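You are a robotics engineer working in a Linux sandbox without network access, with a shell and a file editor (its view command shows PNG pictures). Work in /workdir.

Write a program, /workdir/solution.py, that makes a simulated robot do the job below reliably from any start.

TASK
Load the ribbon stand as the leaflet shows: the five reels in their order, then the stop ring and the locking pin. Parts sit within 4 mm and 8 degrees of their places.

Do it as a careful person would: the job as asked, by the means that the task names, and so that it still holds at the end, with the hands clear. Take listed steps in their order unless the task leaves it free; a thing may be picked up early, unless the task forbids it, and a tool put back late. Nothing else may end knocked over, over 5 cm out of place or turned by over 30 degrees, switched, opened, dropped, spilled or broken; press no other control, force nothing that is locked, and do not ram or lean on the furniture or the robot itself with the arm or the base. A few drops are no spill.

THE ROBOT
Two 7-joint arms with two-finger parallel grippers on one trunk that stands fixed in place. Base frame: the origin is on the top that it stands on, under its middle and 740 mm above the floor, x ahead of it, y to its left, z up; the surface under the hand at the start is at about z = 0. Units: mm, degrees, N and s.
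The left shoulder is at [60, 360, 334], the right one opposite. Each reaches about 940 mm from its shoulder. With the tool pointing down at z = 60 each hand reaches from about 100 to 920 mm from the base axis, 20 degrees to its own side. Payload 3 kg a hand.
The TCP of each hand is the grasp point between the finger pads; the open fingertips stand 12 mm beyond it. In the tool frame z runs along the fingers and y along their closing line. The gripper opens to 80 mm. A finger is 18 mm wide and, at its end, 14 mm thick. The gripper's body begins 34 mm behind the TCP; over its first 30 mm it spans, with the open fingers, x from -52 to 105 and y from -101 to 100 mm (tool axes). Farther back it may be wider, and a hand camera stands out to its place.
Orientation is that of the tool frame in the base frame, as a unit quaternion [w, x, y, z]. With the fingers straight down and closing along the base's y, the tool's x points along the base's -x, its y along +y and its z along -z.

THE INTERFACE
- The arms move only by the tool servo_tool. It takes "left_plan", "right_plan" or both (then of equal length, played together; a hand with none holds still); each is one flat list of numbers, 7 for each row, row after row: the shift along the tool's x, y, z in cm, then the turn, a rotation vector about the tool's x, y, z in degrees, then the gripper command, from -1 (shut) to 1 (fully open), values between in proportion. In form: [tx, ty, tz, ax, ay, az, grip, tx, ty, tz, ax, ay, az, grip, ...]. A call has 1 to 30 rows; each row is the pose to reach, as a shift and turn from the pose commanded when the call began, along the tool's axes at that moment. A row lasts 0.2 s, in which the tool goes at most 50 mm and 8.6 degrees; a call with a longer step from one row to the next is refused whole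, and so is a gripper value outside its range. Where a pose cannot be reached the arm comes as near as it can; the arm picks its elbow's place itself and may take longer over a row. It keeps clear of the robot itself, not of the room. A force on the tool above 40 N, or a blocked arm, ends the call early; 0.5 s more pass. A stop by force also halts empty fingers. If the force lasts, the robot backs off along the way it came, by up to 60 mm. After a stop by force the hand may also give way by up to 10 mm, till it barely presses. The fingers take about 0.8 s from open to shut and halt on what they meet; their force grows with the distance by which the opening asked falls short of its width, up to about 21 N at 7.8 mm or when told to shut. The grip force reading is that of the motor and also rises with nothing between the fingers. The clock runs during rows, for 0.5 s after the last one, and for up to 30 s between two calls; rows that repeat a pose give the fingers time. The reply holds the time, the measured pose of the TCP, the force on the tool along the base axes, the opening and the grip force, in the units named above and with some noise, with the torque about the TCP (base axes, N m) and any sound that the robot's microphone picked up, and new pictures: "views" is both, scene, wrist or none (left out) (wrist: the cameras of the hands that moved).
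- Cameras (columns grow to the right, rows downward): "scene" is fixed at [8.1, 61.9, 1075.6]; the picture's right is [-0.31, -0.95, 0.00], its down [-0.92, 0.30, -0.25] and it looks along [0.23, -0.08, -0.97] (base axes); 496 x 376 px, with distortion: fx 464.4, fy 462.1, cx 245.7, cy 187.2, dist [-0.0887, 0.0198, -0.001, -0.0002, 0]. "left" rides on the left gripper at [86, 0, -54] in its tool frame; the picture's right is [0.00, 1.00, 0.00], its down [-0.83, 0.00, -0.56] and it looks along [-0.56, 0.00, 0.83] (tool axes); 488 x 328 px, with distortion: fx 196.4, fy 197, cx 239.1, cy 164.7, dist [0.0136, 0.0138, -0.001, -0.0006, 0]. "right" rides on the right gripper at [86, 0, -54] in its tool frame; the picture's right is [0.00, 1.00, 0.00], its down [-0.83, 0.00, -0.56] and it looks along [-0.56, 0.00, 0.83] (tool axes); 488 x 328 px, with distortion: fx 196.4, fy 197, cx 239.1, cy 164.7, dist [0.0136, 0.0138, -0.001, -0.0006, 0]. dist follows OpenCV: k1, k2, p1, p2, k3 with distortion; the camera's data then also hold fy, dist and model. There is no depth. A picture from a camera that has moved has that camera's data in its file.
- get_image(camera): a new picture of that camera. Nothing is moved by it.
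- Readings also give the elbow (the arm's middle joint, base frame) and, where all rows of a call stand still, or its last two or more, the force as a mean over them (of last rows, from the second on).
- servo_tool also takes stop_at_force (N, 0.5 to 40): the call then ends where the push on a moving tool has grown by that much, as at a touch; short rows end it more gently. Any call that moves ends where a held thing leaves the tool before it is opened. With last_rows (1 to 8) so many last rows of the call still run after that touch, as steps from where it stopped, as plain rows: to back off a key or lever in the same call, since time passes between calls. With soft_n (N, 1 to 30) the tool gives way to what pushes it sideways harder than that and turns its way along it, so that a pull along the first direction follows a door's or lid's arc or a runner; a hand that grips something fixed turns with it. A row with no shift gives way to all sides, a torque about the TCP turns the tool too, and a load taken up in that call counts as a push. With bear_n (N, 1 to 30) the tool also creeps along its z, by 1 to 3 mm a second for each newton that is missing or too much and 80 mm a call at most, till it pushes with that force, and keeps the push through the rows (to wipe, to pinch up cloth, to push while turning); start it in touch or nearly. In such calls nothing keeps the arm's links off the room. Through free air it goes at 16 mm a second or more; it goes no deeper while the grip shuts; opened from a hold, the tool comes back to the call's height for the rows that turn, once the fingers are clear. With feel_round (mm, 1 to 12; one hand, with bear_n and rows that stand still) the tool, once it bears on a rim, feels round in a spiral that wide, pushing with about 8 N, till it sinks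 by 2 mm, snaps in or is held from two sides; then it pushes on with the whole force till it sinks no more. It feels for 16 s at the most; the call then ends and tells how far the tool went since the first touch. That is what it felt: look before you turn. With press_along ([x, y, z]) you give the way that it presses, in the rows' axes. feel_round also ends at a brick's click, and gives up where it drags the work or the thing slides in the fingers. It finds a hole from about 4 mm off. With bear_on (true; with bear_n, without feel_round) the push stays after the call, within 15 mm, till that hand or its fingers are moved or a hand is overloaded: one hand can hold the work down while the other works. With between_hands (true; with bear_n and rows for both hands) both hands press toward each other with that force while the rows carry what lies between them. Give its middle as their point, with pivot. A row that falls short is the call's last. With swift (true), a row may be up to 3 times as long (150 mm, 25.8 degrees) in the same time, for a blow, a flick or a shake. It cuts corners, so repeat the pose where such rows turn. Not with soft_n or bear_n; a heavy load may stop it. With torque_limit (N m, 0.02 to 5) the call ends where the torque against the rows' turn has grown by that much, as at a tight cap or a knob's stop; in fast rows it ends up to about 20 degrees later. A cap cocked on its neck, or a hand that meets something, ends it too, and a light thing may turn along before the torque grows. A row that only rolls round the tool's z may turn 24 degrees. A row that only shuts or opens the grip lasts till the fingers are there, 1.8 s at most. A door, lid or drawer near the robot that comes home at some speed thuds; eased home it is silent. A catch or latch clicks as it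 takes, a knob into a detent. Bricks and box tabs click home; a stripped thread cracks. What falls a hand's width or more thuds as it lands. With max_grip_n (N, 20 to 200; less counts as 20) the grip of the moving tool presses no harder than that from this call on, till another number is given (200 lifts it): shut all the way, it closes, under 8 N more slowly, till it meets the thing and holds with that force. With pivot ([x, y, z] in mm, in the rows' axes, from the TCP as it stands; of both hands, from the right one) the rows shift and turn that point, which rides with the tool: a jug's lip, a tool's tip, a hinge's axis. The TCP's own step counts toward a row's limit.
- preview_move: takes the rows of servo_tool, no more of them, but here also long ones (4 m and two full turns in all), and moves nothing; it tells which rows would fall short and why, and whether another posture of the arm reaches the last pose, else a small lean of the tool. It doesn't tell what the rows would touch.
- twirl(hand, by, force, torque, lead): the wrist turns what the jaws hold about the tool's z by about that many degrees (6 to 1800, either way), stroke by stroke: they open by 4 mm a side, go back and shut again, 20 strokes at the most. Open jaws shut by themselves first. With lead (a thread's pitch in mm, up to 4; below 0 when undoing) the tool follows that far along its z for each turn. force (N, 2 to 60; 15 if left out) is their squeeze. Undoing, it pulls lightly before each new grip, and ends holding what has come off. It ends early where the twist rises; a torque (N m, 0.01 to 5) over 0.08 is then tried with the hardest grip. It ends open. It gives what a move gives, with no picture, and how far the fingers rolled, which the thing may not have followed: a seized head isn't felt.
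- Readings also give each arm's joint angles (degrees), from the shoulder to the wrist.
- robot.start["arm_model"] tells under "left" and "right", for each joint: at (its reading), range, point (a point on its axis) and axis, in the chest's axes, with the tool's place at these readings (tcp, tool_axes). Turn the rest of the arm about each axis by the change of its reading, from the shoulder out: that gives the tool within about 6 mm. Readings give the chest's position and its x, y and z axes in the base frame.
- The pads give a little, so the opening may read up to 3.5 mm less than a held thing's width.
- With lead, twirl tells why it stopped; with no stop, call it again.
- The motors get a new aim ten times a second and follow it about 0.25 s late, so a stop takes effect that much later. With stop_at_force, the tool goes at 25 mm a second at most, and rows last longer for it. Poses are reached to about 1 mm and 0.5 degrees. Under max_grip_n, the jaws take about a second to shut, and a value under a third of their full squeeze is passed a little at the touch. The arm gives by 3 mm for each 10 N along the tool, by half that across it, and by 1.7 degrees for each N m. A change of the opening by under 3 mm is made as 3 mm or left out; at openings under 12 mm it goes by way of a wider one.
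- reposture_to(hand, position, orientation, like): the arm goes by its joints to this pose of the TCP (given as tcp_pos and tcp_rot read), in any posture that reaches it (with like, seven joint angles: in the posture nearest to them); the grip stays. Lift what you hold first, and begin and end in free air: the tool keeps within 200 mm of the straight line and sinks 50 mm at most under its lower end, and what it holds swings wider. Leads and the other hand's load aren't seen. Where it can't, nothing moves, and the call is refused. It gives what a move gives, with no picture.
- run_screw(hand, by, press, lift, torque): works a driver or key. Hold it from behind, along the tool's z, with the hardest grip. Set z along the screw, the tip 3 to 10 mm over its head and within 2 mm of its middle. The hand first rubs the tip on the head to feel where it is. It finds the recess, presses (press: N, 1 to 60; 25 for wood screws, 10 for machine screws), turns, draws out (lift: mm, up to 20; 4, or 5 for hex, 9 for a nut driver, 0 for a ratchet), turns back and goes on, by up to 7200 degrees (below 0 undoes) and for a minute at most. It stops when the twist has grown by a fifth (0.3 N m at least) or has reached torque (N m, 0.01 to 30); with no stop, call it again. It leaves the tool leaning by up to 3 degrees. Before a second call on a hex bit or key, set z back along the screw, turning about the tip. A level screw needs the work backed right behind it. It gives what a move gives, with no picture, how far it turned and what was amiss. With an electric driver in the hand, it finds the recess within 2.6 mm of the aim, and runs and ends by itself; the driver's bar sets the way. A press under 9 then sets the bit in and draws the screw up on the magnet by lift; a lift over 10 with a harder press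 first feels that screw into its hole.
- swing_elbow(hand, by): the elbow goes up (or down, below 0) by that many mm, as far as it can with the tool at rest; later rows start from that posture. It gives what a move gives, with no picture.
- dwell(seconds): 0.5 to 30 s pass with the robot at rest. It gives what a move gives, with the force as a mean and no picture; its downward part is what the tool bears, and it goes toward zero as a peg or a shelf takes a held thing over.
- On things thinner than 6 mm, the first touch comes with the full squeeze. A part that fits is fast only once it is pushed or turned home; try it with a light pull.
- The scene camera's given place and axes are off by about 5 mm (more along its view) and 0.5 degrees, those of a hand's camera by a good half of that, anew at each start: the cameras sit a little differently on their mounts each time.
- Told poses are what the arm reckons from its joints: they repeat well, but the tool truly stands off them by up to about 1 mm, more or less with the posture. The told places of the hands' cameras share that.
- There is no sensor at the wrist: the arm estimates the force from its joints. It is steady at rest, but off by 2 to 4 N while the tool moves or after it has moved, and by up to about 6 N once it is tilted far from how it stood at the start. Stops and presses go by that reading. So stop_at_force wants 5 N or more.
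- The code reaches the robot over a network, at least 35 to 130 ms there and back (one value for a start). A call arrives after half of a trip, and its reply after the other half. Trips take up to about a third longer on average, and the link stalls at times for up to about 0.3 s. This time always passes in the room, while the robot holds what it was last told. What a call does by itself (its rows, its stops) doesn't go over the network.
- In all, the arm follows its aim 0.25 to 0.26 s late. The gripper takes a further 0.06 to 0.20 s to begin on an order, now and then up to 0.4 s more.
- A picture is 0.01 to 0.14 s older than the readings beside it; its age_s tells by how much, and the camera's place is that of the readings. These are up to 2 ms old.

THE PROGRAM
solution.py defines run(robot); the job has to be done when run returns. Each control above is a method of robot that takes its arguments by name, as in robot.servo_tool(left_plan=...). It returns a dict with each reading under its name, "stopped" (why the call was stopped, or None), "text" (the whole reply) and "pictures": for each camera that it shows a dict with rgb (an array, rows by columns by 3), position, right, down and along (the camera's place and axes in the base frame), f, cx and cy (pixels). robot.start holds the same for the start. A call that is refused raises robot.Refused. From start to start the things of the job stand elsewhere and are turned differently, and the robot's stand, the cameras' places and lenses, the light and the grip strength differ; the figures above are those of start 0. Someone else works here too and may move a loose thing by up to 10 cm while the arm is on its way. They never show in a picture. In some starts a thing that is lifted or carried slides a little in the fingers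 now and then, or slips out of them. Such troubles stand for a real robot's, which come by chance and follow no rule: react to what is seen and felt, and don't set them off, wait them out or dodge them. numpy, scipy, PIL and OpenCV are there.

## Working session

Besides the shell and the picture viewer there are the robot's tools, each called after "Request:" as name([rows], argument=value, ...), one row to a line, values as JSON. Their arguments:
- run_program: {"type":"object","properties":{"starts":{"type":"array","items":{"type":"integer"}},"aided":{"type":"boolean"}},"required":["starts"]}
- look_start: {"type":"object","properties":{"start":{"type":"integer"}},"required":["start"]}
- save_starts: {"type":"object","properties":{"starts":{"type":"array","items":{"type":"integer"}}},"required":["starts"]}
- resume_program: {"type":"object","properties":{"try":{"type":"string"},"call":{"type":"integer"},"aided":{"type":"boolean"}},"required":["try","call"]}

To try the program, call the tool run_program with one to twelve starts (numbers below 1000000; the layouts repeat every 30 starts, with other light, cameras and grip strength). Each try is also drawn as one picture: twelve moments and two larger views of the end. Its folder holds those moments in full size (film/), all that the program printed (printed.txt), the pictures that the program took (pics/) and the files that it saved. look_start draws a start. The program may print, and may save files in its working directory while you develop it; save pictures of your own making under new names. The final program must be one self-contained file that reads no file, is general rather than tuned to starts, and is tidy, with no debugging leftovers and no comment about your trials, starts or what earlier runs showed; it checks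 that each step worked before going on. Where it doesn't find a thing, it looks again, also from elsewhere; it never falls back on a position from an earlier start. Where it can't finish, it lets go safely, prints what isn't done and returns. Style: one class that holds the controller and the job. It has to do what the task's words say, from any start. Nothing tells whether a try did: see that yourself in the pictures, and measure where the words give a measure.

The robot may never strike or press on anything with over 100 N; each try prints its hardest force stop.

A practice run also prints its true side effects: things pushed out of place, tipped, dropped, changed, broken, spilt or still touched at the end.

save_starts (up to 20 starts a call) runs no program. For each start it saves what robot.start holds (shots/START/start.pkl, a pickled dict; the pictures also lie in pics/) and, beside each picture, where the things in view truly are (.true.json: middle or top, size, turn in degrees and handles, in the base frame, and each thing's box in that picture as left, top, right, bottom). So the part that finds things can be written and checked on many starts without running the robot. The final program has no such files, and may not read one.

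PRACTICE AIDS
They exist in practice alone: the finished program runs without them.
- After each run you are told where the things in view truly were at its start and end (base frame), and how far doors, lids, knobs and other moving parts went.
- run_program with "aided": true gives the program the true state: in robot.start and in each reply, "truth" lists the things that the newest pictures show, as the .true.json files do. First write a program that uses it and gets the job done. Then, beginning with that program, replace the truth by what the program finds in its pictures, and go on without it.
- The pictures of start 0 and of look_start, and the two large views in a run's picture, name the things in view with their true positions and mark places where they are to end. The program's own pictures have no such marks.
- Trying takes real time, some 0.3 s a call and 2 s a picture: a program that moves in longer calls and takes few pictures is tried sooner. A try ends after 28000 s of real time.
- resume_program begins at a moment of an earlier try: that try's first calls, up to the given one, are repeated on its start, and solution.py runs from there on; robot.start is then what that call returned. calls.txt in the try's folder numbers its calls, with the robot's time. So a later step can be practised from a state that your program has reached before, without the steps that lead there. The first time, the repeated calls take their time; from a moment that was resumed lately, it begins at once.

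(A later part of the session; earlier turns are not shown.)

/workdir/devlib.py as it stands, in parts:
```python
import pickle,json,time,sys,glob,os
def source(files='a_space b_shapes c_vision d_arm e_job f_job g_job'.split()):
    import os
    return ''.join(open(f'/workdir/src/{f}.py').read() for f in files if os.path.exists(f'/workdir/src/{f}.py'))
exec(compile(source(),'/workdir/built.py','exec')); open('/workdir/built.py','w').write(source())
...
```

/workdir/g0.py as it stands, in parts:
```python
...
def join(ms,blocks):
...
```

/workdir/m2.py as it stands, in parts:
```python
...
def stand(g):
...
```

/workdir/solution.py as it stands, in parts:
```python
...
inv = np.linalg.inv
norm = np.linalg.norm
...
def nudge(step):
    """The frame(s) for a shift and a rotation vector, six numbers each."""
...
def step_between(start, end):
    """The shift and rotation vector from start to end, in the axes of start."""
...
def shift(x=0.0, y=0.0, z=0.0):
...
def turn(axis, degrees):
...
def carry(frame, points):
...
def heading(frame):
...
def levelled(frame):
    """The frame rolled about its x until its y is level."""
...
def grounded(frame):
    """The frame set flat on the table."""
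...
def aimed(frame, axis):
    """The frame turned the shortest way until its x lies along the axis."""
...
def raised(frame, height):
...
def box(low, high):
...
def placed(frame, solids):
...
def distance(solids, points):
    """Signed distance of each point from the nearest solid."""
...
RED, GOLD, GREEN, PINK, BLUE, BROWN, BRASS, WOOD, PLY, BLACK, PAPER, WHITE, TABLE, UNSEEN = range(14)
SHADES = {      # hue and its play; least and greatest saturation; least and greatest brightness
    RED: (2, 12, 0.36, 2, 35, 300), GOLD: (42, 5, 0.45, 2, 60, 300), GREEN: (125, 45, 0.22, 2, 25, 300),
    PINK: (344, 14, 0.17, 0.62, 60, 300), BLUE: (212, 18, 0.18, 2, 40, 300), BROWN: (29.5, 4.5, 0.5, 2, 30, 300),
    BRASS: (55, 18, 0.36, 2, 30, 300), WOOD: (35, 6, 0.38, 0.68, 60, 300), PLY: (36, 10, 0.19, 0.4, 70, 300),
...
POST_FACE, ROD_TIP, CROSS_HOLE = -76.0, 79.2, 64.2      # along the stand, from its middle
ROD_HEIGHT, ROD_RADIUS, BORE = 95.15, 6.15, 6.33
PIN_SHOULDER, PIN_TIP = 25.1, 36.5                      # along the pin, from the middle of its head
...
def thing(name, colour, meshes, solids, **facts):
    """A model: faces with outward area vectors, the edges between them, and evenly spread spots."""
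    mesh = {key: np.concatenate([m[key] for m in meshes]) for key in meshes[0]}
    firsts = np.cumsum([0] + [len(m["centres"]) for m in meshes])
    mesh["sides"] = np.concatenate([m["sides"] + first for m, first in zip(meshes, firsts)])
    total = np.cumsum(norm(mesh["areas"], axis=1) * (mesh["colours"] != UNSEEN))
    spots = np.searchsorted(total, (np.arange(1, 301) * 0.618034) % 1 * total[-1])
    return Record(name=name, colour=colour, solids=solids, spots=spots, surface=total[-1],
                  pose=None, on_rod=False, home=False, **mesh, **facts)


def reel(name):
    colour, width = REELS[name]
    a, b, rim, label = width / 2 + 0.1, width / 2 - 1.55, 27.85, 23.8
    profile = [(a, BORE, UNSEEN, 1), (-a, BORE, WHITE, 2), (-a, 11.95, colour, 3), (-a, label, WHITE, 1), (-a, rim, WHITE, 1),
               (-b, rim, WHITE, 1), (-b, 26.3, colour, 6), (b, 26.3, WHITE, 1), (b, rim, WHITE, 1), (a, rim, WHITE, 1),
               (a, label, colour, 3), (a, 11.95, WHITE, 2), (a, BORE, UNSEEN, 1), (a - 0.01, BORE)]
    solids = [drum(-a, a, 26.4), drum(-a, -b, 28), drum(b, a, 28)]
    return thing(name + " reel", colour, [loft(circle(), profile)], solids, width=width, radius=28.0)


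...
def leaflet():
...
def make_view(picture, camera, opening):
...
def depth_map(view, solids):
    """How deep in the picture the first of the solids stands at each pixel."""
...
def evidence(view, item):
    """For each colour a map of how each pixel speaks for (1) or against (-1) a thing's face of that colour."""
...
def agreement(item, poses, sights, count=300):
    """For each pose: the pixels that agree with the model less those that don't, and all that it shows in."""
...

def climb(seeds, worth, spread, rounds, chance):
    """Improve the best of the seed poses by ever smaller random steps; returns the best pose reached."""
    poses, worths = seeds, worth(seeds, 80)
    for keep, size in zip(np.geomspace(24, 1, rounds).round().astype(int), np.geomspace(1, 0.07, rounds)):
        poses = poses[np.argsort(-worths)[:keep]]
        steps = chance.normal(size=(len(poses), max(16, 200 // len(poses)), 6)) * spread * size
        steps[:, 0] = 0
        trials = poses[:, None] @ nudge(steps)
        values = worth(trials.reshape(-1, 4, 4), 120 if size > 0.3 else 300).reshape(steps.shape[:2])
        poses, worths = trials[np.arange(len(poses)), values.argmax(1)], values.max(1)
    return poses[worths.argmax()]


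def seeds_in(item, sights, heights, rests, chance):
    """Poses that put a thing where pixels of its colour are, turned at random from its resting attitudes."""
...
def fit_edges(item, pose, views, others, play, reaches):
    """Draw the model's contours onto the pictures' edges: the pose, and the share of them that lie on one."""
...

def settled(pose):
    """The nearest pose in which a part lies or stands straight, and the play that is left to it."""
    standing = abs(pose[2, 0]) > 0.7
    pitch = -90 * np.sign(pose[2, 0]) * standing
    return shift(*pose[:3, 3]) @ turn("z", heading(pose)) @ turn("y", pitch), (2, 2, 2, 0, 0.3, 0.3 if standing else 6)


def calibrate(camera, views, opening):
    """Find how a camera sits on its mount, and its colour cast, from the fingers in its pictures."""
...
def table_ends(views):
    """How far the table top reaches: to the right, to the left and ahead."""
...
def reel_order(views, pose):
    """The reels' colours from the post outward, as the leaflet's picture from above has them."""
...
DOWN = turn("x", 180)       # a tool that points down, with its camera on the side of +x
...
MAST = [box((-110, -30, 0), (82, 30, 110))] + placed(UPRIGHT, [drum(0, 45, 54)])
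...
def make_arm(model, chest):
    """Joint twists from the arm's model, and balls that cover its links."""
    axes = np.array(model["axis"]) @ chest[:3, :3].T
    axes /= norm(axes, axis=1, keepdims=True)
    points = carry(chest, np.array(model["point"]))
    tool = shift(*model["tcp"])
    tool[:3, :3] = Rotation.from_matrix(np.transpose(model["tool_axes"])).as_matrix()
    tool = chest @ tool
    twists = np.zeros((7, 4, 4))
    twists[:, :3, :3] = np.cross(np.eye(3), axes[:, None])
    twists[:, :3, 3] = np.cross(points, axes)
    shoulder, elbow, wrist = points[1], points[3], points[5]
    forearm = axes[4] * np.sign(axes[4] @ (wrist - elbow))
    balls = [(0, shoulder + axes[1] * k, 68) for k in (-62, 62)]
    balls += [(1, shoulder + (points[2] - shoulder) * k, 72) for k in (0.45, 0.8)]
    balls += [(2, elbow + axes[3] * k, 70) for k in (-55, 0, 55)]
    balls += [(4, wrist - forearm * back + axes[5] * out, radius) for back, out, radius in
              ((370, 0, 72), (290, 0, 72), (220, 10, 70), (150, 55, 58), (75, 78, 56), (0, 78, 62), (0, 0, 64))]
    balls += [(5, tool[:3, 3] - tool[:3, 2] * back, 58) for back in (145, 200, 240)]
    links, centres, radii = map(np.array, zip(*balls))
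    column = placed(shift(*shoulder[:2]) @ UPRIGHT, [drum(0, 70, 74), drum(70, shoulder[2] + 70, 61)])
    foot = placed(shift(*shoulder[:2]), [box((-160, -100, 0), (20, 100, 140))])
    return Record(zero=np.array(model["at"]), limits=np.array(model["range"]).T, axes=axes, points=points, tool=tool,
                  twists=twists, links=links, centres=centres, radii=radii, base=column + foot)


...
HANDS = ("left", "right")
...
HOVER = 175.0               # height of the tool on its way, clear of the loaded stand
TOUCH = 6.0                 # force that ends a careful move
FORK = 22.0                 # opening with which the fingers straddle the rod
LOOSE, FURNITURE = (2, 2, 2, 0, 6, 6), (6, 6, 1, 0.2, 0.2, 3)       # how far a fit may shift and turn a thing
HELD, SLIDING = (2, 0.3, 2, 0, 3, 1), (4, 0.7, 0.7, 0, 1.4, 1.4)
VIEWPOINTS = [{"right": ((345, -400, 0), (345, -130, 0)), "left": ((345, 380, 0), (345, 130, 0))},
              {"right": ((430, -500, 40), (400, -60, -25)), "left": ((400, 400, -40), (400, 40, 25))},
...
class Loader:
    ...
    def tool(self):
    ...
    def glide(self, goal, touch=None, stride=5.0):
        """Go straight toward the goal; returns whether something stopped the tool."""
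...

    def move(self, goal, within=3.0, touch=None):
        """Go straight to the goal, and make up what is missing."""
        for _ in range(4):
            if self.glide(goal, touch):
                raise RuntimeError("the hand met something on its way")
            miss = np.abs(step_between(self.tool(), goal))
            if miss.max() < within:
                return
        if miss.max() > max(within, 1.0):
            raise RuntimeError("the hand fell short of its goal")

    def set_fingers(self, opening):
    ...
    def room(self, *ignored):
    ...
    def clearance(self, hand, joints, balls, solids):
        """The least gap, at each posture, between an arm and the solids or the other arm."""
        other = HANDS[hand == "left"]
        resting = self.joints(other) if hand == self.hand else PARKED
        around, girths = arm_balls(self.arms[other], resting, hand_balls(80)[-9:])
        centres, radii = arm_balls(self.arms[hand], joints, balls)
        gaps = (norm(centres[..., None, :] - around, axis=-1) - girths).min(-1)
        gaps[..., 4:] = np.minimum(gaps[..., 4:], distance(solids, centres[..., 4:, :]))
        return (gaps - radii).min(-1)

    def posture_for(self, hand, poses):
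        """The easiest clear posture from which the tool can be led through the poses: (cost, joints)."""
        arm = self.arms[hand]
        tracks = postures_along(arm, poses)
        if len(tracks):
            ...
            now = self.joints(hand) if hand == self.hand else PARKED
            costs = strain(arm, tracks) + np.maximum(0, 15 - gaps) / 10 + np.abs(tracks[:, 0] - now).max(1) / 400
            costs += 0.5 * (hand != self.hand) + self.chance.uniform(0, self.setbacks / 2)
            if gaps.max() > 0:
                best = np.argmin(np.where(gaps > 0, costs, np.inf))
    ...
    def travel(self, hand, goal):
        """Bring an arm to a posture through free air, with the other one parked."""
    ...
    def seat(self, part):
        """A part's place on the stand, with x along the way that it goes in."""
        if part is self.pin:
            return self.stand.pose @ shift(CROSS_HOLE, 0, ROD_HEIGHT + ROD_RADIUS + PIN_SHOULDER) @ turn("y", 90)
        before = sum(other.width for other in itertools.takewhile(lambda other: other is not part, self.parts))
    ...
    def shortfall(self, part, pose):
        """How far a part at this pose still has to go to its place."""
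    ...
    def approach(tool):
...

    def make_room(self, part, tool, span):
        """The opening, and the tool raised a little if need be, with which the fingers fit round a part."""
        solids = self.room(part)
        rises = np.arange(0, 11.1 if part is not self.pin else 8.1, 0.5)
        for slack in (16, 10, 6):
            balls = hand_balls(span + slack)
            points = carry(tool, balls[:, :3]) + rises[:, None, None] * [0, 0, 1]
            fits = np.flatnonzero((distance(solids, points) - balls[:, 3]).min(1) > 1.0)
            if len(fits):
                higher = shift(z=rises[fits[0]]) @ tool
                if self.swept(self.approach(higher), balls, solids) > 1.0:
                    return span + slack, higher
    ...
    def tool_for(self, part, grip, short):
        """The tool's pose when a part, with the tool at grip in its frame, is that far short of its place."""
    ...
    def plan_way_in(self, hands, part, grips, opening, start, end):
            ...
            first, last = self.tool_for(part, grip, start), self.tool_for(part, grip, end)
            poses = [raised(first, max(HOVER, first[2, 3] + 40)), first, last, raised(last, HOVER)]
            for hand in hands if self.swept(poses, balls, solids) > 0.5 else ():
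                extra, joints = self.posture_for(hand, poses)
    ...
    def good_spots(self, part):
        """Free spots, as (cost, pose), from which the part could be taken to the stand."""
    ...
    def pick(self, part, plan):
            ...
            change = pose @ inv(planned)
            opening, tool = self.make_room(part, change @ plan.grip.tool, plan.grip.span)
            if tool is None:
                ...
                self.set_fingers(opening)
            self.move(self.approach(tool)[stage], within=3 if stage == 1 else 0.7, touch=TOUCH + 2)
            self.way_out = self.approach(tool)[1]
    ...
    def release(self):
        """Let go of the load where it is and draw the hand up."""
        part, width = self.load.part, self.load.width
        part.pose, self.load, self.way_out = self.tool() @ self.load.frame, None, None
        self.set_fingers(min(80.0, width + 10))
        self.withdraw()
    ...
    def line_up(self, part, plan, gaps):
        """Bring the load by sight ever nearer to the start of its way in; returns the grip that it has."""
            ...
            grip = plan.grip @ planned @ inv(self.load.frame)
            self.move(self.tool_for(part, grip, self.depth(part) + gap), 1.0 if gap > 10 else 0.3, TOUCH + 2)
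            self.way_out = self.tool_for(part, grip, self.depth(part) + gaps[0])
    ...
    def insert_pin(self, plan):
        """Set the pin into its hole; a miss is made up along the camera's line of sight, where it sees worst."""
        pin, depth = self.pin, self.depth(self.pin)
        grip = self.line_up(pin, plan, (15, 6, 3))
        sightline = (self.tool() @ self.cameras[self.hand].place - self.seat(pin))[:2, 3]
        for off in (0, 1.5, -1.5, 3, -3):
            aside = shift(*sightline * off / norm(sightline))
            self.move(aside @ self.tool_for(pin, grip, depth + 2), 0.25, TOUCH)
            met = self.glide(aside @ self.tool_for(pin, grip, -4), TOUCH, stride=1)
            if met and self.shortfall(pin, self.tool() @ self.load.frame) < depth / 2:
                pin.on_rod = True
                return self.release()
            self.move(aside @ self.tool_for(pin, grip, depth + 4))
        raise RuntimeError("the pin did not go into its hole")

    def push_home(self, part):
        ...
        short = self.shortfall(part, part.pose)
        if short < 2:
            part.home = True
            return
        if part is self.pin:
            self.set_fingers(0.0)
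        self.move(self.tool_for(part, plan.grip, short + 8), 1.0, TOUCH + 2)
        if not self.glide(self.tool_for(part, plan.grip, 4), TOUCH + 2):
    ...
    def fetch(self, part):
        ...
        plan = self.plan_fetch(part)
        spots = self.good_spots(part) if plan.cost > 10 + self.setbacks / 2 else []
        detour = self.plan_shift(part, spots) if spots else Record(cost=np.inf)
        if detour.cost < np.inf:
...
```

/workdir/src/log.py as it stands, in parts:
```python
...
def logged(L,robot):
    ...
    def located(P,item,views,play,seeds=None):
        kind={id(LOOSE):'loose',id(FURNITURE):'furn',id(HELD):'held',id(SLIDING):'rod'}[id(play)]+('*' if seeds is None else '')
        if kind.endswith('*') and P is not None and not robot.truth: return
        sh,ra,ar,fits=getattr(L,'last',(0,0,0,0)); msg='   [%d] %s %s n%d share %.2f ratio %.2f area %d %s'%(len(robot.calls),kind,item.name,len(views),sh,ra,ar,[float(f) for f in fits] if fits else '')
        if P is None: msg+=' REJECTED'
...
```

```bash
cd /workdir; cp -r src src_v2; python3 - <<'E'
import re
def sub(f,a,b,n=1):
    s=open(f'src/{f}.py').read(); assert s.count(a)>=1,(f,a); assert n!=1 or s.count(a)==1,(f,a,s.count(a)); open(f'src/{f}.py','w').write(s.replace(a,b))
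# shapes
sub('b_shapes','GOLD: (42, 5, 0.45','GOLD: (44, 7, 0.45')
sub('b_shapes','BROWN: (29.5, 4.5, 0.5, 2, 30, 300)','BROWN: (31.5, 6.5, 0.55, 2, 30, 300)')
sub('b_shapes','''    total = np.cumsum(norm(mesh["areas"], axis=1) * (mesh["colours"] != UNSEEN))
''','''    sizes = norm(mesh["areas"], axis=1, keepdims=True) + 1e-9
    exposed = (mesh["colours"] != UNSEEN) & (distance(solids, mesh["centres"] + 1.5 * mesh["areas"] / sizes) > 0)
    total = np.cumsum(sizes[:, 0] * exposed)
''')
sub('b_shapes','''def reel(name):''','''def joined(base, part, frame):
    """One model of a thing and a part that sits on it at this frame."""
    mesh = dict(centres=carry(frame, part.centres), areas=part.areas @ frame[:3, :3].T, colours=part.colours,
                edges=carry(frame, part.edges), sides=part.sides)
    whole = thing(base.name, base.colour, [{key: getattr(base, key) for key in mesh}, mesh],
                  base.solids + placed(frame, part.solids))
    whole.pose = base.pose
    return whole


def reel(name):''')
sub('b_shapes','ROD_HEIGHT, ROD_RADIUS, BORE = 95.15, 6.15, 6.33','ROD_HEIGHT, ROD_RADIUS, BORE = 95.15, 6.15, 6.33')
# vision
sub('c_vision','''def settled(pose):
    """The nearest pose in which a part lies or stands straight, and the play that is left to it."""
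    standing = abs(pose[2, 0]) > 0.7
    pitch = -90 * np.sign(pose[2, 0]) * standing
    return shift(*pose[:3, 3]) @ turn("z", heading(pose)) @ turn("y", pitch), (2, 2, 2, 0, 0.3, 0.3 if standing else 6)
''','''def settled(part, pose, floor):
    """The nearest pose in which a part lies or stands straight on its floor, and the play that is left to it."""
    standing = abs(pose[2, 0]) > 0.7
    pose = shift(*pose[:3, 3]) @ turn("z", heading(pose)) @ turn("y", -90 * np.sign(pose[2, 0]) * standing)
    lowest = carry(pose, part.centres)[:, 2].min()
    return shift(z=np.clip(lowest, 0, floor) - lowest) @ pose, (2, 2, 2, 0, 0.3, 0.3 if standing else 6)
''')
# arm
sub('d_arm','''    balls = [(0, shoulder + axes[1] * k, 68) for k in (-62, 62)]
''','''    balls = [(0, shoulder - [0, 0, k], 50) for k in (110, 220)] + [(0, shoulder + axes[1] * k, 68) for k in (-62, 62)]
''')
# job
sub('e_job','''        gaps = (norm(centres[..., None, :] - around, axis=-1) - girths).min(-1)
        gaps[..., 4:] = np.minimum(gaps[..., 4:], distance(solids, centres[..., 4:, :]))
        return (gaps - radii).min(-1)
''','''        gaps = (norm(centres[..., None, :] - around, axis=-1) - girths).min(-1) - ARM_GAP
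        far = centres[..., 6:, :]
        gaps[..., 6:] = np.min([gaps[..., 6:], distance(solids, far), distance(MAST, far) - MAST_GAP], 0)
        return (gaps - radii).min(-1)
''')
sub('e_job','''"""The least gap, at each posture, between an arm and the solids or the other arm."""''','''"""The least gap to spare, at each posture, between an arm and the solids or the rest of the robot."""''')
sub('e_job','''FORK = 22.0                 # opening with which the fingers straddle the rod
''','''FORK = 22.0                 # opening with which the fingers straddle the rod
ARM_GAP, MAST_GAP = 70, 15  # room that an arm leaves to the other arm and to the camera's mast
''')
sub('e_job','''HELD, SLIDING = (2, 0.3, 2, 0, 3, 1), (4, 0.7, 0.7, 0, 1.4, 1.4)
''','''HELD, SLIDING, LEANING = (2, 0.3, 2, 0, 3, 1), (4, 0.7, 0.7, 0, 1.4, 1.4), (2, 3, 3, 0, 6, 6)
''')
sub('e_job','''            costs += 0.5 * (hand != self.hand) + self.chance.uniform(0, self.setbacks / 2)
''','''            costs += (self.setbacks / 3 if hand == self.hand else 0.3) + self.chance.uniform(0, self.setbacks / 2)
''')
sub('e_job','''    def move(self, goal, within=3.0, touch=None):
        """Go straight to the goal, and make up what is missing."""
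        for _ in range(4):
            if self.glide(goal, touch):
                raise RuntimeError("the hand met something on its way")
            miss = np.abs(step_between(self.tool(), goal))
            if miss.max() < within:
                return
        if miss.max() > max(within, 1.0):
            raise RuntimeError("the hand fell short of its goal")
''','''    def move(self, goal, touch=None):
        """Go straight to the goal, and make up what is missing."""
        for _ in range(3):
            if self.glide(goal, touch):
                raise RuntimeError("the hand met something on its way")
            if np.abs(step_between(self.tool(), goal)).max() < 1.8:
                return
        raise RuntimeError("the hand fell short of its goal")
''')
sub('e_job','ROD_HEIGHT + ROD_RADIUS + PIN_SHOULDER)','ROD_HEIGHT + ROD_RADIUS + PIN_SHOULDER + 0.5)')
sub('e_job','''    def make_room(self, part, tool, span):
        """The opening, and the tool raised a little if need be, with which the fingers fit round a part."""
        solids = self.room(part)
        rises = np.arange(0, 11.1 if part is not self.pin else 8.1, 0.5)
''','''    def make_room(self, part, tool, span, margin=2.0):
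        """The opening, and the tool raised a little if need be, with which the fingers fit round a part."""
        solids = self.room(part)
        rises = np.arange(0, (9.5 if part is self.pin else 12.5) - margin / 2, 0.5)
''')
sub('e_job','.min(1) > 1.0)','.min(1) > margin)')
sub('e_job','balls, solids) > 1.0:','balls, solids) > margin:')
sub('e_job','''            poses = [raised(first, max(HOVER, first[2, 3] + 40)), first, last, raised(last, HOVER)]
''','''            out = last @ shift(z=-part.radius - 15)
            poses = [raised(first, max(HOVER, first[2, 3] + 40)), first, last, out, raised(out, HOVER)]
''')
E
cat > src/f_job.py <<'E'

    # ------------------------------------------------------------ looking

    def look(self):
        """A view from the working hand; what it holds is found anew in it."""
        picture = self.robot.get_image(camera=self.hand)["pictures"][self.hand]
        view = make_view(picture, self.cameras[self.hand], self.width())
        if self.load:
            part = self.load.part
            pose = self.locate(part, [view], HELD, [view.tool @ self.load.frame])
            if pose is None:
                raise RuntimeError(f"the {part.name} is not seen well in the fingers")
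            self.load.frame = inv(view.tool) @ pose
            view.fingers += placed(pose, part.solids)
        return view

    def riders(self, item):
        return [part for part in self.parts if part.on_rod and item is self.stand]

    def put(self, item, pose):
        """Note where a thing is; the stand takes what hangs on its rod along."""
        for part in self.riders(item):
            part.pose = pose @ inv(item.pose) @ part.pose
        item.pose = pose

    def floor(self, points):
        """The height of the table, a board or the stand's base under each point."""
        slabs = [placed(item.pose, item.solids[:1]) for item in self.boards + [self.stand]]
        return np.max([2 * slab[0].half[2] * (distance(slab, points * [1, 1, 0] + [0, 0, 6]) < 0) for slab in slabs], 0)

    def sight(self, item, view, anywhere=False):
        """A view, its evidence for a thing, and how deep it sees; a wide search blanks out the known things."""
        known = self.room(item, *self.riders(item))
        depths = depth_map(view, view.fingers + known)
        if anywhere:
            ground = placed(shift(z=0 if item.colour == PLY else 22), self.fixed[:1])
            depths[depth_map(view, known) < depth_map(view, ground) - 0.1] = 0
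        return view, evidence(view, item), depths

    def locate(self, item, views, play, seeds=None):
        """Fit a thing to the views, from seed poses or from anywhere; None if they don't bear the fit out."""
        anywhere = seeds is None
        sights = [self.sight(item, view, anywhere) for view in views]

        def worth(poses, count):
            agree, area = agreement(item, poses, sights, count)
            if play is LOOSE:
                lowest = carry(poses, item.centres[item.spots[:120]])[..., 2].min(1)
                astray = np.abs(lowest - np.clip(lowest, -1, self.floor(poses[:, :3, 3]) + 1))
                agree -= area * astray / 10
            return agree

        if anywhere:
            heights, rests = ((5, 50), [np.eye(4)] * 3 + [turn("y", 90)]) if play is LOOSE else ((0, 0), [np.eye(4)])
            seeds = seeds_in(item, sights, heights, rests, self.chance)
        if len(seeds) < 1 + anywhere:
            return None
        spread = np.where(np.array(play) > 1.5, play, 0)
        if anywhere:
            starts = [climb(some, worth, 3 * spread, 10, self.chance) for some in (seeds[::2], seeds[1::2])]
        else:
            starts = [seeds[0], climb(np.array(seeds), worth, spread, 7, self.chance)]
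        trials = [settled(item, start, self.floor(start[:3, 3])) for start in starts if play is LOOSE]
        trials += [(start, play) for start in starts]
        riders = self.riders(item)
        others = self.fixed + self.solids(item, *riders)
        riding = [solid for part in riders for solid in placed(inv(item.pose) @ part.pose, part.solids)]
        reaches = (8, 5, 3, 2, 1.5, 1.2) if anywhere and play is FURNITURE else (4, 3, 2, 1.5, 1.2)
        fits = [fit_edges(item, start, views, others + placed(start, riding), leeway, reaches) for start, leeway in trials]
        pose, share = fits[np.argmax(np.array([share for _, share in fits]) - np.linspace(0, 0.1, len(fits)))]
        self.last = (share, *agreement(item, pose[None], sights), [round(f[1], 2) for f in fits])   # DEV
        return pose if share > 0.42 and borne_out(item, pose, sights) else None

    def search(self, item, views):
        """Look for a thing round about where it was last seen, in the way that suits it."""
        if item not in self.parts:
            steps = self.chance.uniform(-1, 1, (300, 6)) * [110, 110, 0, 0, 0, 25] * np.linspace(0, 1, 300)[:, None] ** 0.5
            return self.locate(item, views, FURNITURE, grounded(item.pose) @ nudge(steps))
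        if not item.on_rod:
            return self.locate(item, views, LOOSE, [levelled(item.pose)])
        seeds = [self.seat(item) @ shift(-short) for short in np.arange(0, self.depth(item) - item.width / 2, 2.0)]
        return self.locate(item, views, LEANING if item is self.pin else SLIDING, seeds or [self.seat(item)])

    def track(self, item, views):
        """Fit a thing anew; if it is not about where it was thought to be, the plan for it is void."""
        before, pose = item.pose, self.search(item, views)
        if pose is None or not borne_out(item, pose, [self.sight(item, views[-1])]):
            pose = self.search(item, views[-1:])
        if pose is None and item in self.parts and not item.on_rod:
            pose = self.locate(item, views[-1:], LOOSE)
        if pose is None:
            self.stale = True
            raise RuntimeError(f"the {item.name} is not seen where it was")
        self.put(item, pose)
        change = step_between(before, aimed(shift(*(pose - before)[:3, 3]) @ before, pose[:3, 0]))
        if norm(change[:3]) > 15 or norm(change[3:]) > 12:
            raise RuntimeError(f"the {item.name} has moved")

    def mind_neighbours(self, part, view):
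        """Before the hand goes down to a part, make sure of the bigger things round it."""
        for item in self.boards + [self.leaflet]:
            if 0 < distance(placed(shift(z=part.pose[2, 3] - 8) @ item.pose, item.solids), part.pose[:3, 3]) < 60:
                pose = self.locate(item, self.overview + [view], FURNITURE, [item.pose])
                item.pose = item.pose if pose is None else grounded(pose)
        shown = agreement(self.stand, self.stand.pose[None], [self.sight(self.stand, view)])[1][0]
        if shown > 5000 and self.setbacks < 2:
            pose = self.locate(self.stand, [view], FURNITURE, [self.stand.pose])
            if pose is None or norm((pose - self.stand.pose)[:3, 3]) > 20:
                self.stale = True
                raise RuntimeError("the stand is not seen where it was")

    def overlook(self, hand, viewpoints):
        """Views of the table from high above."""
        views = []
        for x, y, yaw in viewpoints:
            _, joints = self.posture_for(hand, [shift(x, y, 380) @ turn("z", 180 + yaw) @ turn("y", -28) @ DOWN])
            if joints is not None:
                self.travel(hand, joints)
                if not self.load and self.width() < 75:
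                    self.set_fingers(80.0)
                views.append(self.look())
        camera = self.cameras[hand]
        if views and camera.place is camera.told:
            calibrate(camera, views, self.width())
            views = [make_view(view.picture, camera, self.width()) for view in views]
        return views

    def survey(self):
        """Look over the table, each time from other places, and find everything anew."""
        viewpoints = next(self.viewpoints)
        hands = [self.hand] if self.load else sorted(HANDS, key=lambda hand: hand != self.hand)
        views = [view for hand in hands for view in self.overlook(hand, viewpoints[hand])]
        if not views:
            raise RuntimeError("the table could not be looked over")
        self.take_stock(views)

    def take_stock(self, views):
        if not self.overview:
            right, left, ahead = table_ends(views)
            self.bounds = [box((ahead, -2000, 0), (2000, 2000, 2000)), box((-2000, left, 0), (2000, 2000, 2000)),
                           box((-2000, -2000, 0), (2000, right, 2000))]
        for item in [self.leaflet] + self.boards + [self.stand]:
            pose = self.search(item, views) if self.overview else None
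            if pose is None and (item is self.stand or not self.overview):
                pose = self.locate(item, views, FURNITURE)
                if pose is None:
                    raise RuntimeError(f"the {item.name} was not found")
            if pose is not None:
                self.put(item, grounded(pose))
        if not self.overview:
            order = reel_order(views, self.leaflet.pose)
            self.parts[:len(order)] = sorted(self.parts[:len(order)], key=lambda part: order.index(part.colour))
        self.overview = views
        waiting = [part for part in self.parts if not part.home and not (self.load and self.load.part is part)]
        for part in waiting:
            part.on_rod = part is waiting[0] and not self.load
            part.pose = self.search(part, views) if part.on_rod else None
            if part.pose is None:
                part.on_rod, part.pose = False, self.locate(part, views, LOOSE)
        self.stale = False
E
python3 - <<'E'
def sub(f,a,b,n=1):
    s=open(f'/workdir/src/{f}.py').read(); assert s.count(a)>=1,(f,a); assert n!=1 or s.count(a)==1,(f,a,s.count(a)); open(f'/workdir/src/{f}.py','w').write(s.replace(a,b))
sub('c_vision','''def climb(seeds''','''def borne_out(item, pose, sights):
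    (agree,), (area,) = agreement(item, pose[None], sights)
    return agree > 0.12 * area + 30


def climb(seeds''')
sub('g_job','plan.grip.tool, plan.grip.span)','plan.grip.tool, plan.grip.span, margin=1.0)')
sub('g_job','self.move(self.approach(tool)[stage], within=3 if stage == 1 else 0.7, touch=TOUCH + 2)','self.move(self.approach(tool)[stage], TOUCH + 2)')
sub('g_job','''        """Let go of the load where it is and draw the hand up."""
        part, width = self.load.part, self.load.width
        part.pose, self.load, self.way_out = self.tool() @ self.load.frame, None, None
''','''        """Let go of the load where it is and draw the hand back."""
        part, width = self.load.part, self.load.width
        part.pose, self.load = self.tool() @ self.load.frame, None
        self.way_out = self.tool() @ shift(z=-part.radius - 15)
''')
sub('g_job','self.depth(part) + gap), 1.0 if gap > 10 else 0.3, TOUCH + 2)','self.depth(part) + gap), TOUCH + 2)')
sub('g_job','''        """Set the pin into its hole; a miss is made up along the camera's line of sight, where it sees worst."""
        pin, depth = self.pin, self.depth(self.pin)
        grip = self.line_up(pin, plan, (15, 6, 3))
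        sightline = (self.tool() @ self.cameras[self.hand].place - self.seat(pin))[:2, 3]
        for off in (0, 1.5, -1.5, 3, -3):
            aside = shift(*sightline * off / norm(sightline))
            self.move(aside @ self.tool_for(pin, grip, depth + 2), 0.25, TOUCH)
            met = self.glide(aside @ self.tool_for(pin, grip, -4), TOUCH, stride=1)
            if met and self.shortfall(pin, self.tool() @ self.load.frame) < depth / 2:
                pin.on_rod = True
                return self.release()
            self.move(aside @ self.tool_for(pin, grip, depth + 4))
''','''        """Set the pin into its hole; a miss is made up mostly along the line of sight, where the camera sees worst."""
        pin, depth = self.pin, self.depth(self.pin)
        grip = self.line_up(pin, plan, (15, 7, 3))
        sightline = (self.tool() @ self.cameras[self.hand].place - self.seat(pin))[:2, 3]
        x, y = sightline / norm(sightline)
        for along, across in POKES:
            aside = shift(along * x - across * y, along * y + across * x)
            if along or across:
                self.move(aside @ self.tool_for(pin, grip, depth + 4))
            met = self.glide(aside @ self.tool_for(pin, grip, -4), TOUCH, stride=1)
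            if met and self.shortfall(pin, self.tool() @ self.load.frame) < depth / 2:
                pin.on_rod = True
                return self.release()
            self.move(shift(z=self.tool_for(pin, grip, depth + 4)[2, 3] - self.tool()[2, 3]) @ self.tool())
''')
sub('e_job','''VIEWPOINTS = [''','''POKES = [(0, 0), (1.4, 0), (-1.4, 0), (2.8, 0), (-2.8, 0), (0.7, 1.1), (0.7, -1.1), (-0.7, 1.1), (-0.7, -1.1)]
VIEWPOINTS = [''')
sub('g_job','''        if short < 2:
            part.home = True
            return
''','''        if short < (3 if part is self.pin else 2):
            self.stand = joined(self.stand, part, inv(self.stand.pose) @ self.seat(part))
            part.home, part.on_rod, part.pose = True, False, None
            return
''')
sub('g_job','self.move(self.tool_for(part, plan.grip, short + 8), 1.0, TOUCH + 2)','self.move(self.tool_for(part, plan.grip, short + 8), TOUCH + 2)')
sub('g_job','''        spots = self.good_spots(part) if plan.cost > 10 + self.setbacks / 2 else []
''','''        spots = [spot for spot in self.good_spots(part) if spot[0] < plan.cost - 3] if plan.cost > 10 else []
''')
sub('log',"id(SLIDING):'rod'}","id(SLIDING):'rod',id(LEANING):'rod'}")
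sub('log',"sh,ra,ar,fits=getattr(L,'last',(0,0,0,0));","sh,ag,ar,fits=getattr(L,'last',(0,[0],[0],0)); ar=ar[0]; ra=ag[0]/max(ar,1);")
E
cat > mk.py <<'E'
import sys,os
s=''.join(open(f'/workdir/src/{f}.py').read() for f in 'a_space b_shapes c_vision d_arm e_job f_job g_job'.split()+sys.argv[1:] if os.path.exists(f'/workdir/src/{f}.py'))
if not sys.argv[1:]: s=''.join(l for l in s.splitlines(True) if '# DEV' not in l)
compile(s,'solution','exec'); open('/workdir/solution.py','w').write(s); print(len(s.splitlines()),'lines')
E
cat t8.py t9.py; grep -n "in self.parts" src/*.py | head -20
```

```text
from devlib import *
np.set_printoptions(suppress=True,linewidth=190,precision=2)
from t6 import err
R={}
for s in range(int(sys.argv[1]),int(sys.argv[2])):
    V,cams,st=cal_run(None,s); L=Loader(Record(start=st)); L.cameras=cams
    tr=Record(truth={k:t for v in V[3::-1] for k,t in v.truth.items()},boards=[b for v in V[:4] for b in v.boards])
    loc=L.locate
    def spy(it,views,*a,**k):
        P=loc(it,views,*a,**k)
        if P is None: print(s,it.name,'REJ',L.last); return P
        e=err(it,P,tr)
        if e=='no truth': return P
        pin=it is L.pin
        if it.name=='board' and norm(e[0])>200: return P
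        R.setdefault(it.name,[]).append((*L.last[:3],norm(e[0]),0 if pin else e[1]))
        if norm(e[0])>7 or (not pin and e[1]>6) or (pin and abs(e[2]+90-tr.truth['locking pin']['tilt'])>5): print(s,'%-11s'%it.name,np.array(L.last[:3]),e,flush=True)
        return P
    L.locate=spy; L.take_stock(V[:4]); pickle.dump(([it.pose for it in [L.leaflet]+L.boards+[L.stand]+L.parts],L.bounds),open(f'v/world{s}.pkl','wb'))
for n,r in R.items(): print('%-11s'%n,'min',np.min(r,0)[:3],'med',np.median(r,0),'max',np.max(r,0)[3:])
from devlib import *
np.set_printoptions(suppress=True,linewidth=190,precision=2)
R={}
for s in range(int(sys.argv[1]),int(sys.argv[2])):
    V,cams,st=cal_run(None,s); L=Loader(Record(start=st)); L.cameras=cams
    P,L.bounds=pickle.load(open(f'v/world{s}.pkl','rb')); items=[L.leaflet]+L.boards+[L.stand]+L.parts
    for it,p in zip(items,P): it.pose=p
    base=L.fixed
    for it in L.parts:
        h=it.radius+8+20*(it is L.pin)
        L.fixed=base+placed(shift(*it.pose[:3,3]),[box((-h,-h,-h),(h,h,h))]); L.last=(0,0,0)
        r=L.locate(it,V[:4],LOOSE); R.setdefault(it.name,[]).append(L.last[:3])
        if r is not None: print(s,it.name,'FALSE',np.array(L.last[:3]),r[:3,3],it.pose[:3,3])
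        L.fixed=base; L.last=(0,0,0)
        r=L.locate(it,V[:4],SLIDING,L.along_rod(it)); R.setdefault(it.name+' rod',[]).append(L.last[:3])
        if r is not None: print(s,it.name,'FALSE rod',np.array(L.last[:3]))
    if len(V)>5:
        for k in range(3):
            Q=L.stand.pose@nudge(np.r_[L.chance.uniform(30,90)*circle()[L.chance.integers(48)],0,0,0,L.chance.uniform(-10,10)])
            r=L.locate(L.stand,[V[4+k%2]],FURNITURE,[Q]); 
            if r is not None and s not in (35,44,48,55):
                d=step_between(L.stand.pose,r)
                if norm(d[:3])>5: print(s,'stand FALSE',np.array(L.last[:3]),d)
for n,r in R.items(): print('%-16s'%n,'max',np.max(r,0),'sum',np.max(np.sum(np.array(r)[:,:2],1)).round(2))
src/f_job.py:18:        return [part for part in self.parts if part.on_rod and item is self.stand]
src/f_job.py:76:        if item not in self.parts:
src/f_job.py:89:        if pose is None and item in self.parts and not item.on_rod:
src/f_job.py:154:        waiting = [part for part in self.parts if not part.home and not (self.load and self.load.part is part)]
src/g_job.py:153:        part = next(part for part in self.parts if not part.home)
src/g_job.py:175:            if all(part.home for part in self.parts):
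src/g_job.py:198:        missing = [part.name for part in self.parts if not part.home]
```

```bash
cd /workdir; export OMP_NUM_THREADS=1 OPENBLAS_NUM_THREADS=1; cat > ed.py <<'E'
def sub(f,a,b):
    p=f'/workdir/src/{f}.py'; s=open(p).read(); assert s.count(a)==1,(f,a,s.count(a)); open(p,'w').write(s.replace(a,b))
E
python3 - <<'E'
from ed import sub
sub('b_shapes','pose=None, on_rod=False, home=False, **mesh','pose=None, is_part="width" in facts, on_rod=False, home=False, **mesh')
sub('f_job','if item not in self.parts:','if not item.is_part:')
sub('f_job','item in self.parts and not item.on_rod','item.is_part and not item.on_rod')
sub('f_job',', seeds or [self.seat(item)])',', seeds)')
sub('f_job','''        waiting = [part for part in self.parts if not part.home and not (self.load and self.load.part is part)]
        for part in waiting:
            part.on_rod = part is waiting[0] and not self.load
            part.pose = self.search(part, views) if part.on_rod else None
            if part.pose is None:
                part.on_rod, part.pose = False, self.locate(part, views, LOOSE)
''','''        waiting = [part for part in self.parts if not part.home]
        for part in waiting[1:] if self.load else waiting:
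            for on_rod in (part.on_rod, not part.on_rod) if part is waiting[0] else (False,):
                part.on_rod = on_rod
                part.pose = self.search(part, views) if on_rod else self.locate(part, views, LOOSE)
                if part.pose is not None:
                    break
                part.on_rod = False
''')
sub('f_job','''        self.last = (share, *agreement(item, pose[None], sights), [round(f[1], 2) for f in fits])   # DEV
''','''        (ag,), (ar,) = agreement(item, pose[None], sights); self.last = (share, ag / max(ar, 1), ar, [round(f[1], 2) for f in fits])   # DEV
''')
sub('log',"sh,ag,ar,fits=getattr(L,'last',(0,[0],[0],0)); ar=ar[0]; ra=ag[0]/max(ar,1);","sh,ra,ar,fits=getattr(L,'last',(0,0,0,0));")
E
sed -i 's/r=L.locate(it,V\[:4\],SLIDING,L.along_rod(it));/it.on_rod=True; r=L.search(it,V[:4]); it.on_rod=False;/' t9.py
(time python3 t8.py 30 45 > v/o1.txt 2>&1) 2>&1 | grep real & python3 t8.py 45 60 > v/o2.txt 2>&1; wait; cat v/o1.txt v/o2.txt
```

```text
real	2m12.714s
30 locking pin [  0.84   0.62 226.8 ] (array([-1.03, -7.82, -1.47]), -20, 0)
43 pink reel   [  0.79   0.58 948.97] (array([-4.58, -0.68, -1.09]), 8.7)
leaflet     min [    0.64     0.58 30458.9 ] med [    0.84     0.67 32894.2      1.86     0.2 ] max [2.6 0.6]
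board       min [    0.74     0.65 28882.74] med [    0.88     0.86 34702.66     1.72     0.2 ] max [3.67 0.6 ]
stand       min [    0.79     0.71 17307.98] med [    0.9      0.78 19157.06     1.94     0.3 ] max [3.15 0.8 ]
red reel    min [  0.55   0.42 911.32] med [   0.73    0.5  1328.07    2.9     0.5 ] max [6.66 1.8 ]
gold reel   min [  0.51   0.35 858.52] med [   0.76    0.41 1806.3     1.45    0.5 ] max [3.94 1.7 ]
green reel  min [   0.53    0.31 1590.97] med [   0.74    0.4  1673.71    2.51    0.3 ] max [3.57 1.  ]
pink reel   min [  0.61   0.25 948.97] med [   0.77    0.41 1323.15    2.1     0.4 ] max [4.76 8.7 ]
blue reel   min [  0.55   0.35 969.49] med [   0.74    0.5  1081.34    2.72    0.5 ] max [4.23 1.9 ]
stop ring   min [  0.65   0.37 466.37] med [  0.82   0.63 677.27   1.8    0.7 ] max [3.54 1.4 ]
locking pin min [  0.62   0.56 226.8 ] med [  0.87   0.72 305.36   3.     0.  ] max [8.02 0.  ]
57 leaflet     [    0.46     0.65 38550.34] (array([ 6.99, -1.99,  1.14]), 2.6)
leaflet     min [    0.46     0.57 29608.36] med [    0.79     0.67 31715.38     1.88     0.2 ] max [7.36 2.6 ]
board       min [    0.58     0.7  29522.89] med [    0.87     0.87 35120.06     2.31     0.3 ] max [5.21 0.6 ]
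stand       min [    0.52     0.71 16347.53] med [    0.87     0.79 19181.24     2.24     0.4 ] max [3.64 0.8 ]
red reel    min [  0.53   0.3  936.35] med [   0.73    0.5  1335.79    2.85    0.6 ] max [5.59 2.4 ]
gold reel   min [   0.54    0.26 1313.1 ] med [   0.76    0.44 1735.35    1.59    0.5 ] max [5.58 2.2 ]
green reel  min [   0.55    0.29 1571.76] med [   0.68    0.42 1665.11    2.42    0.7 ] max [6.1 2.5]
pink reel   min [   0.6     0.25 1277.46] med [   0.75    0.37 1320.41    2.03    0.7 ] max [4.89 1.7 ]
blue reel   min [  0.56   0.32 995.39] med [   0.7     0.44 1210.55    2.29    0.4 ] max [4.69 1.3 ]
stop ring   min [  0.56   0.44 427.97] med [  0.82   0.68 613.92   2.     1.  ] max [6.94 5.9 ]
locking pin min [  0.69   0.51 200.55] med [  0.8    0.71 293.51   2.78   0.  ] max [4.42 0.  ]
```

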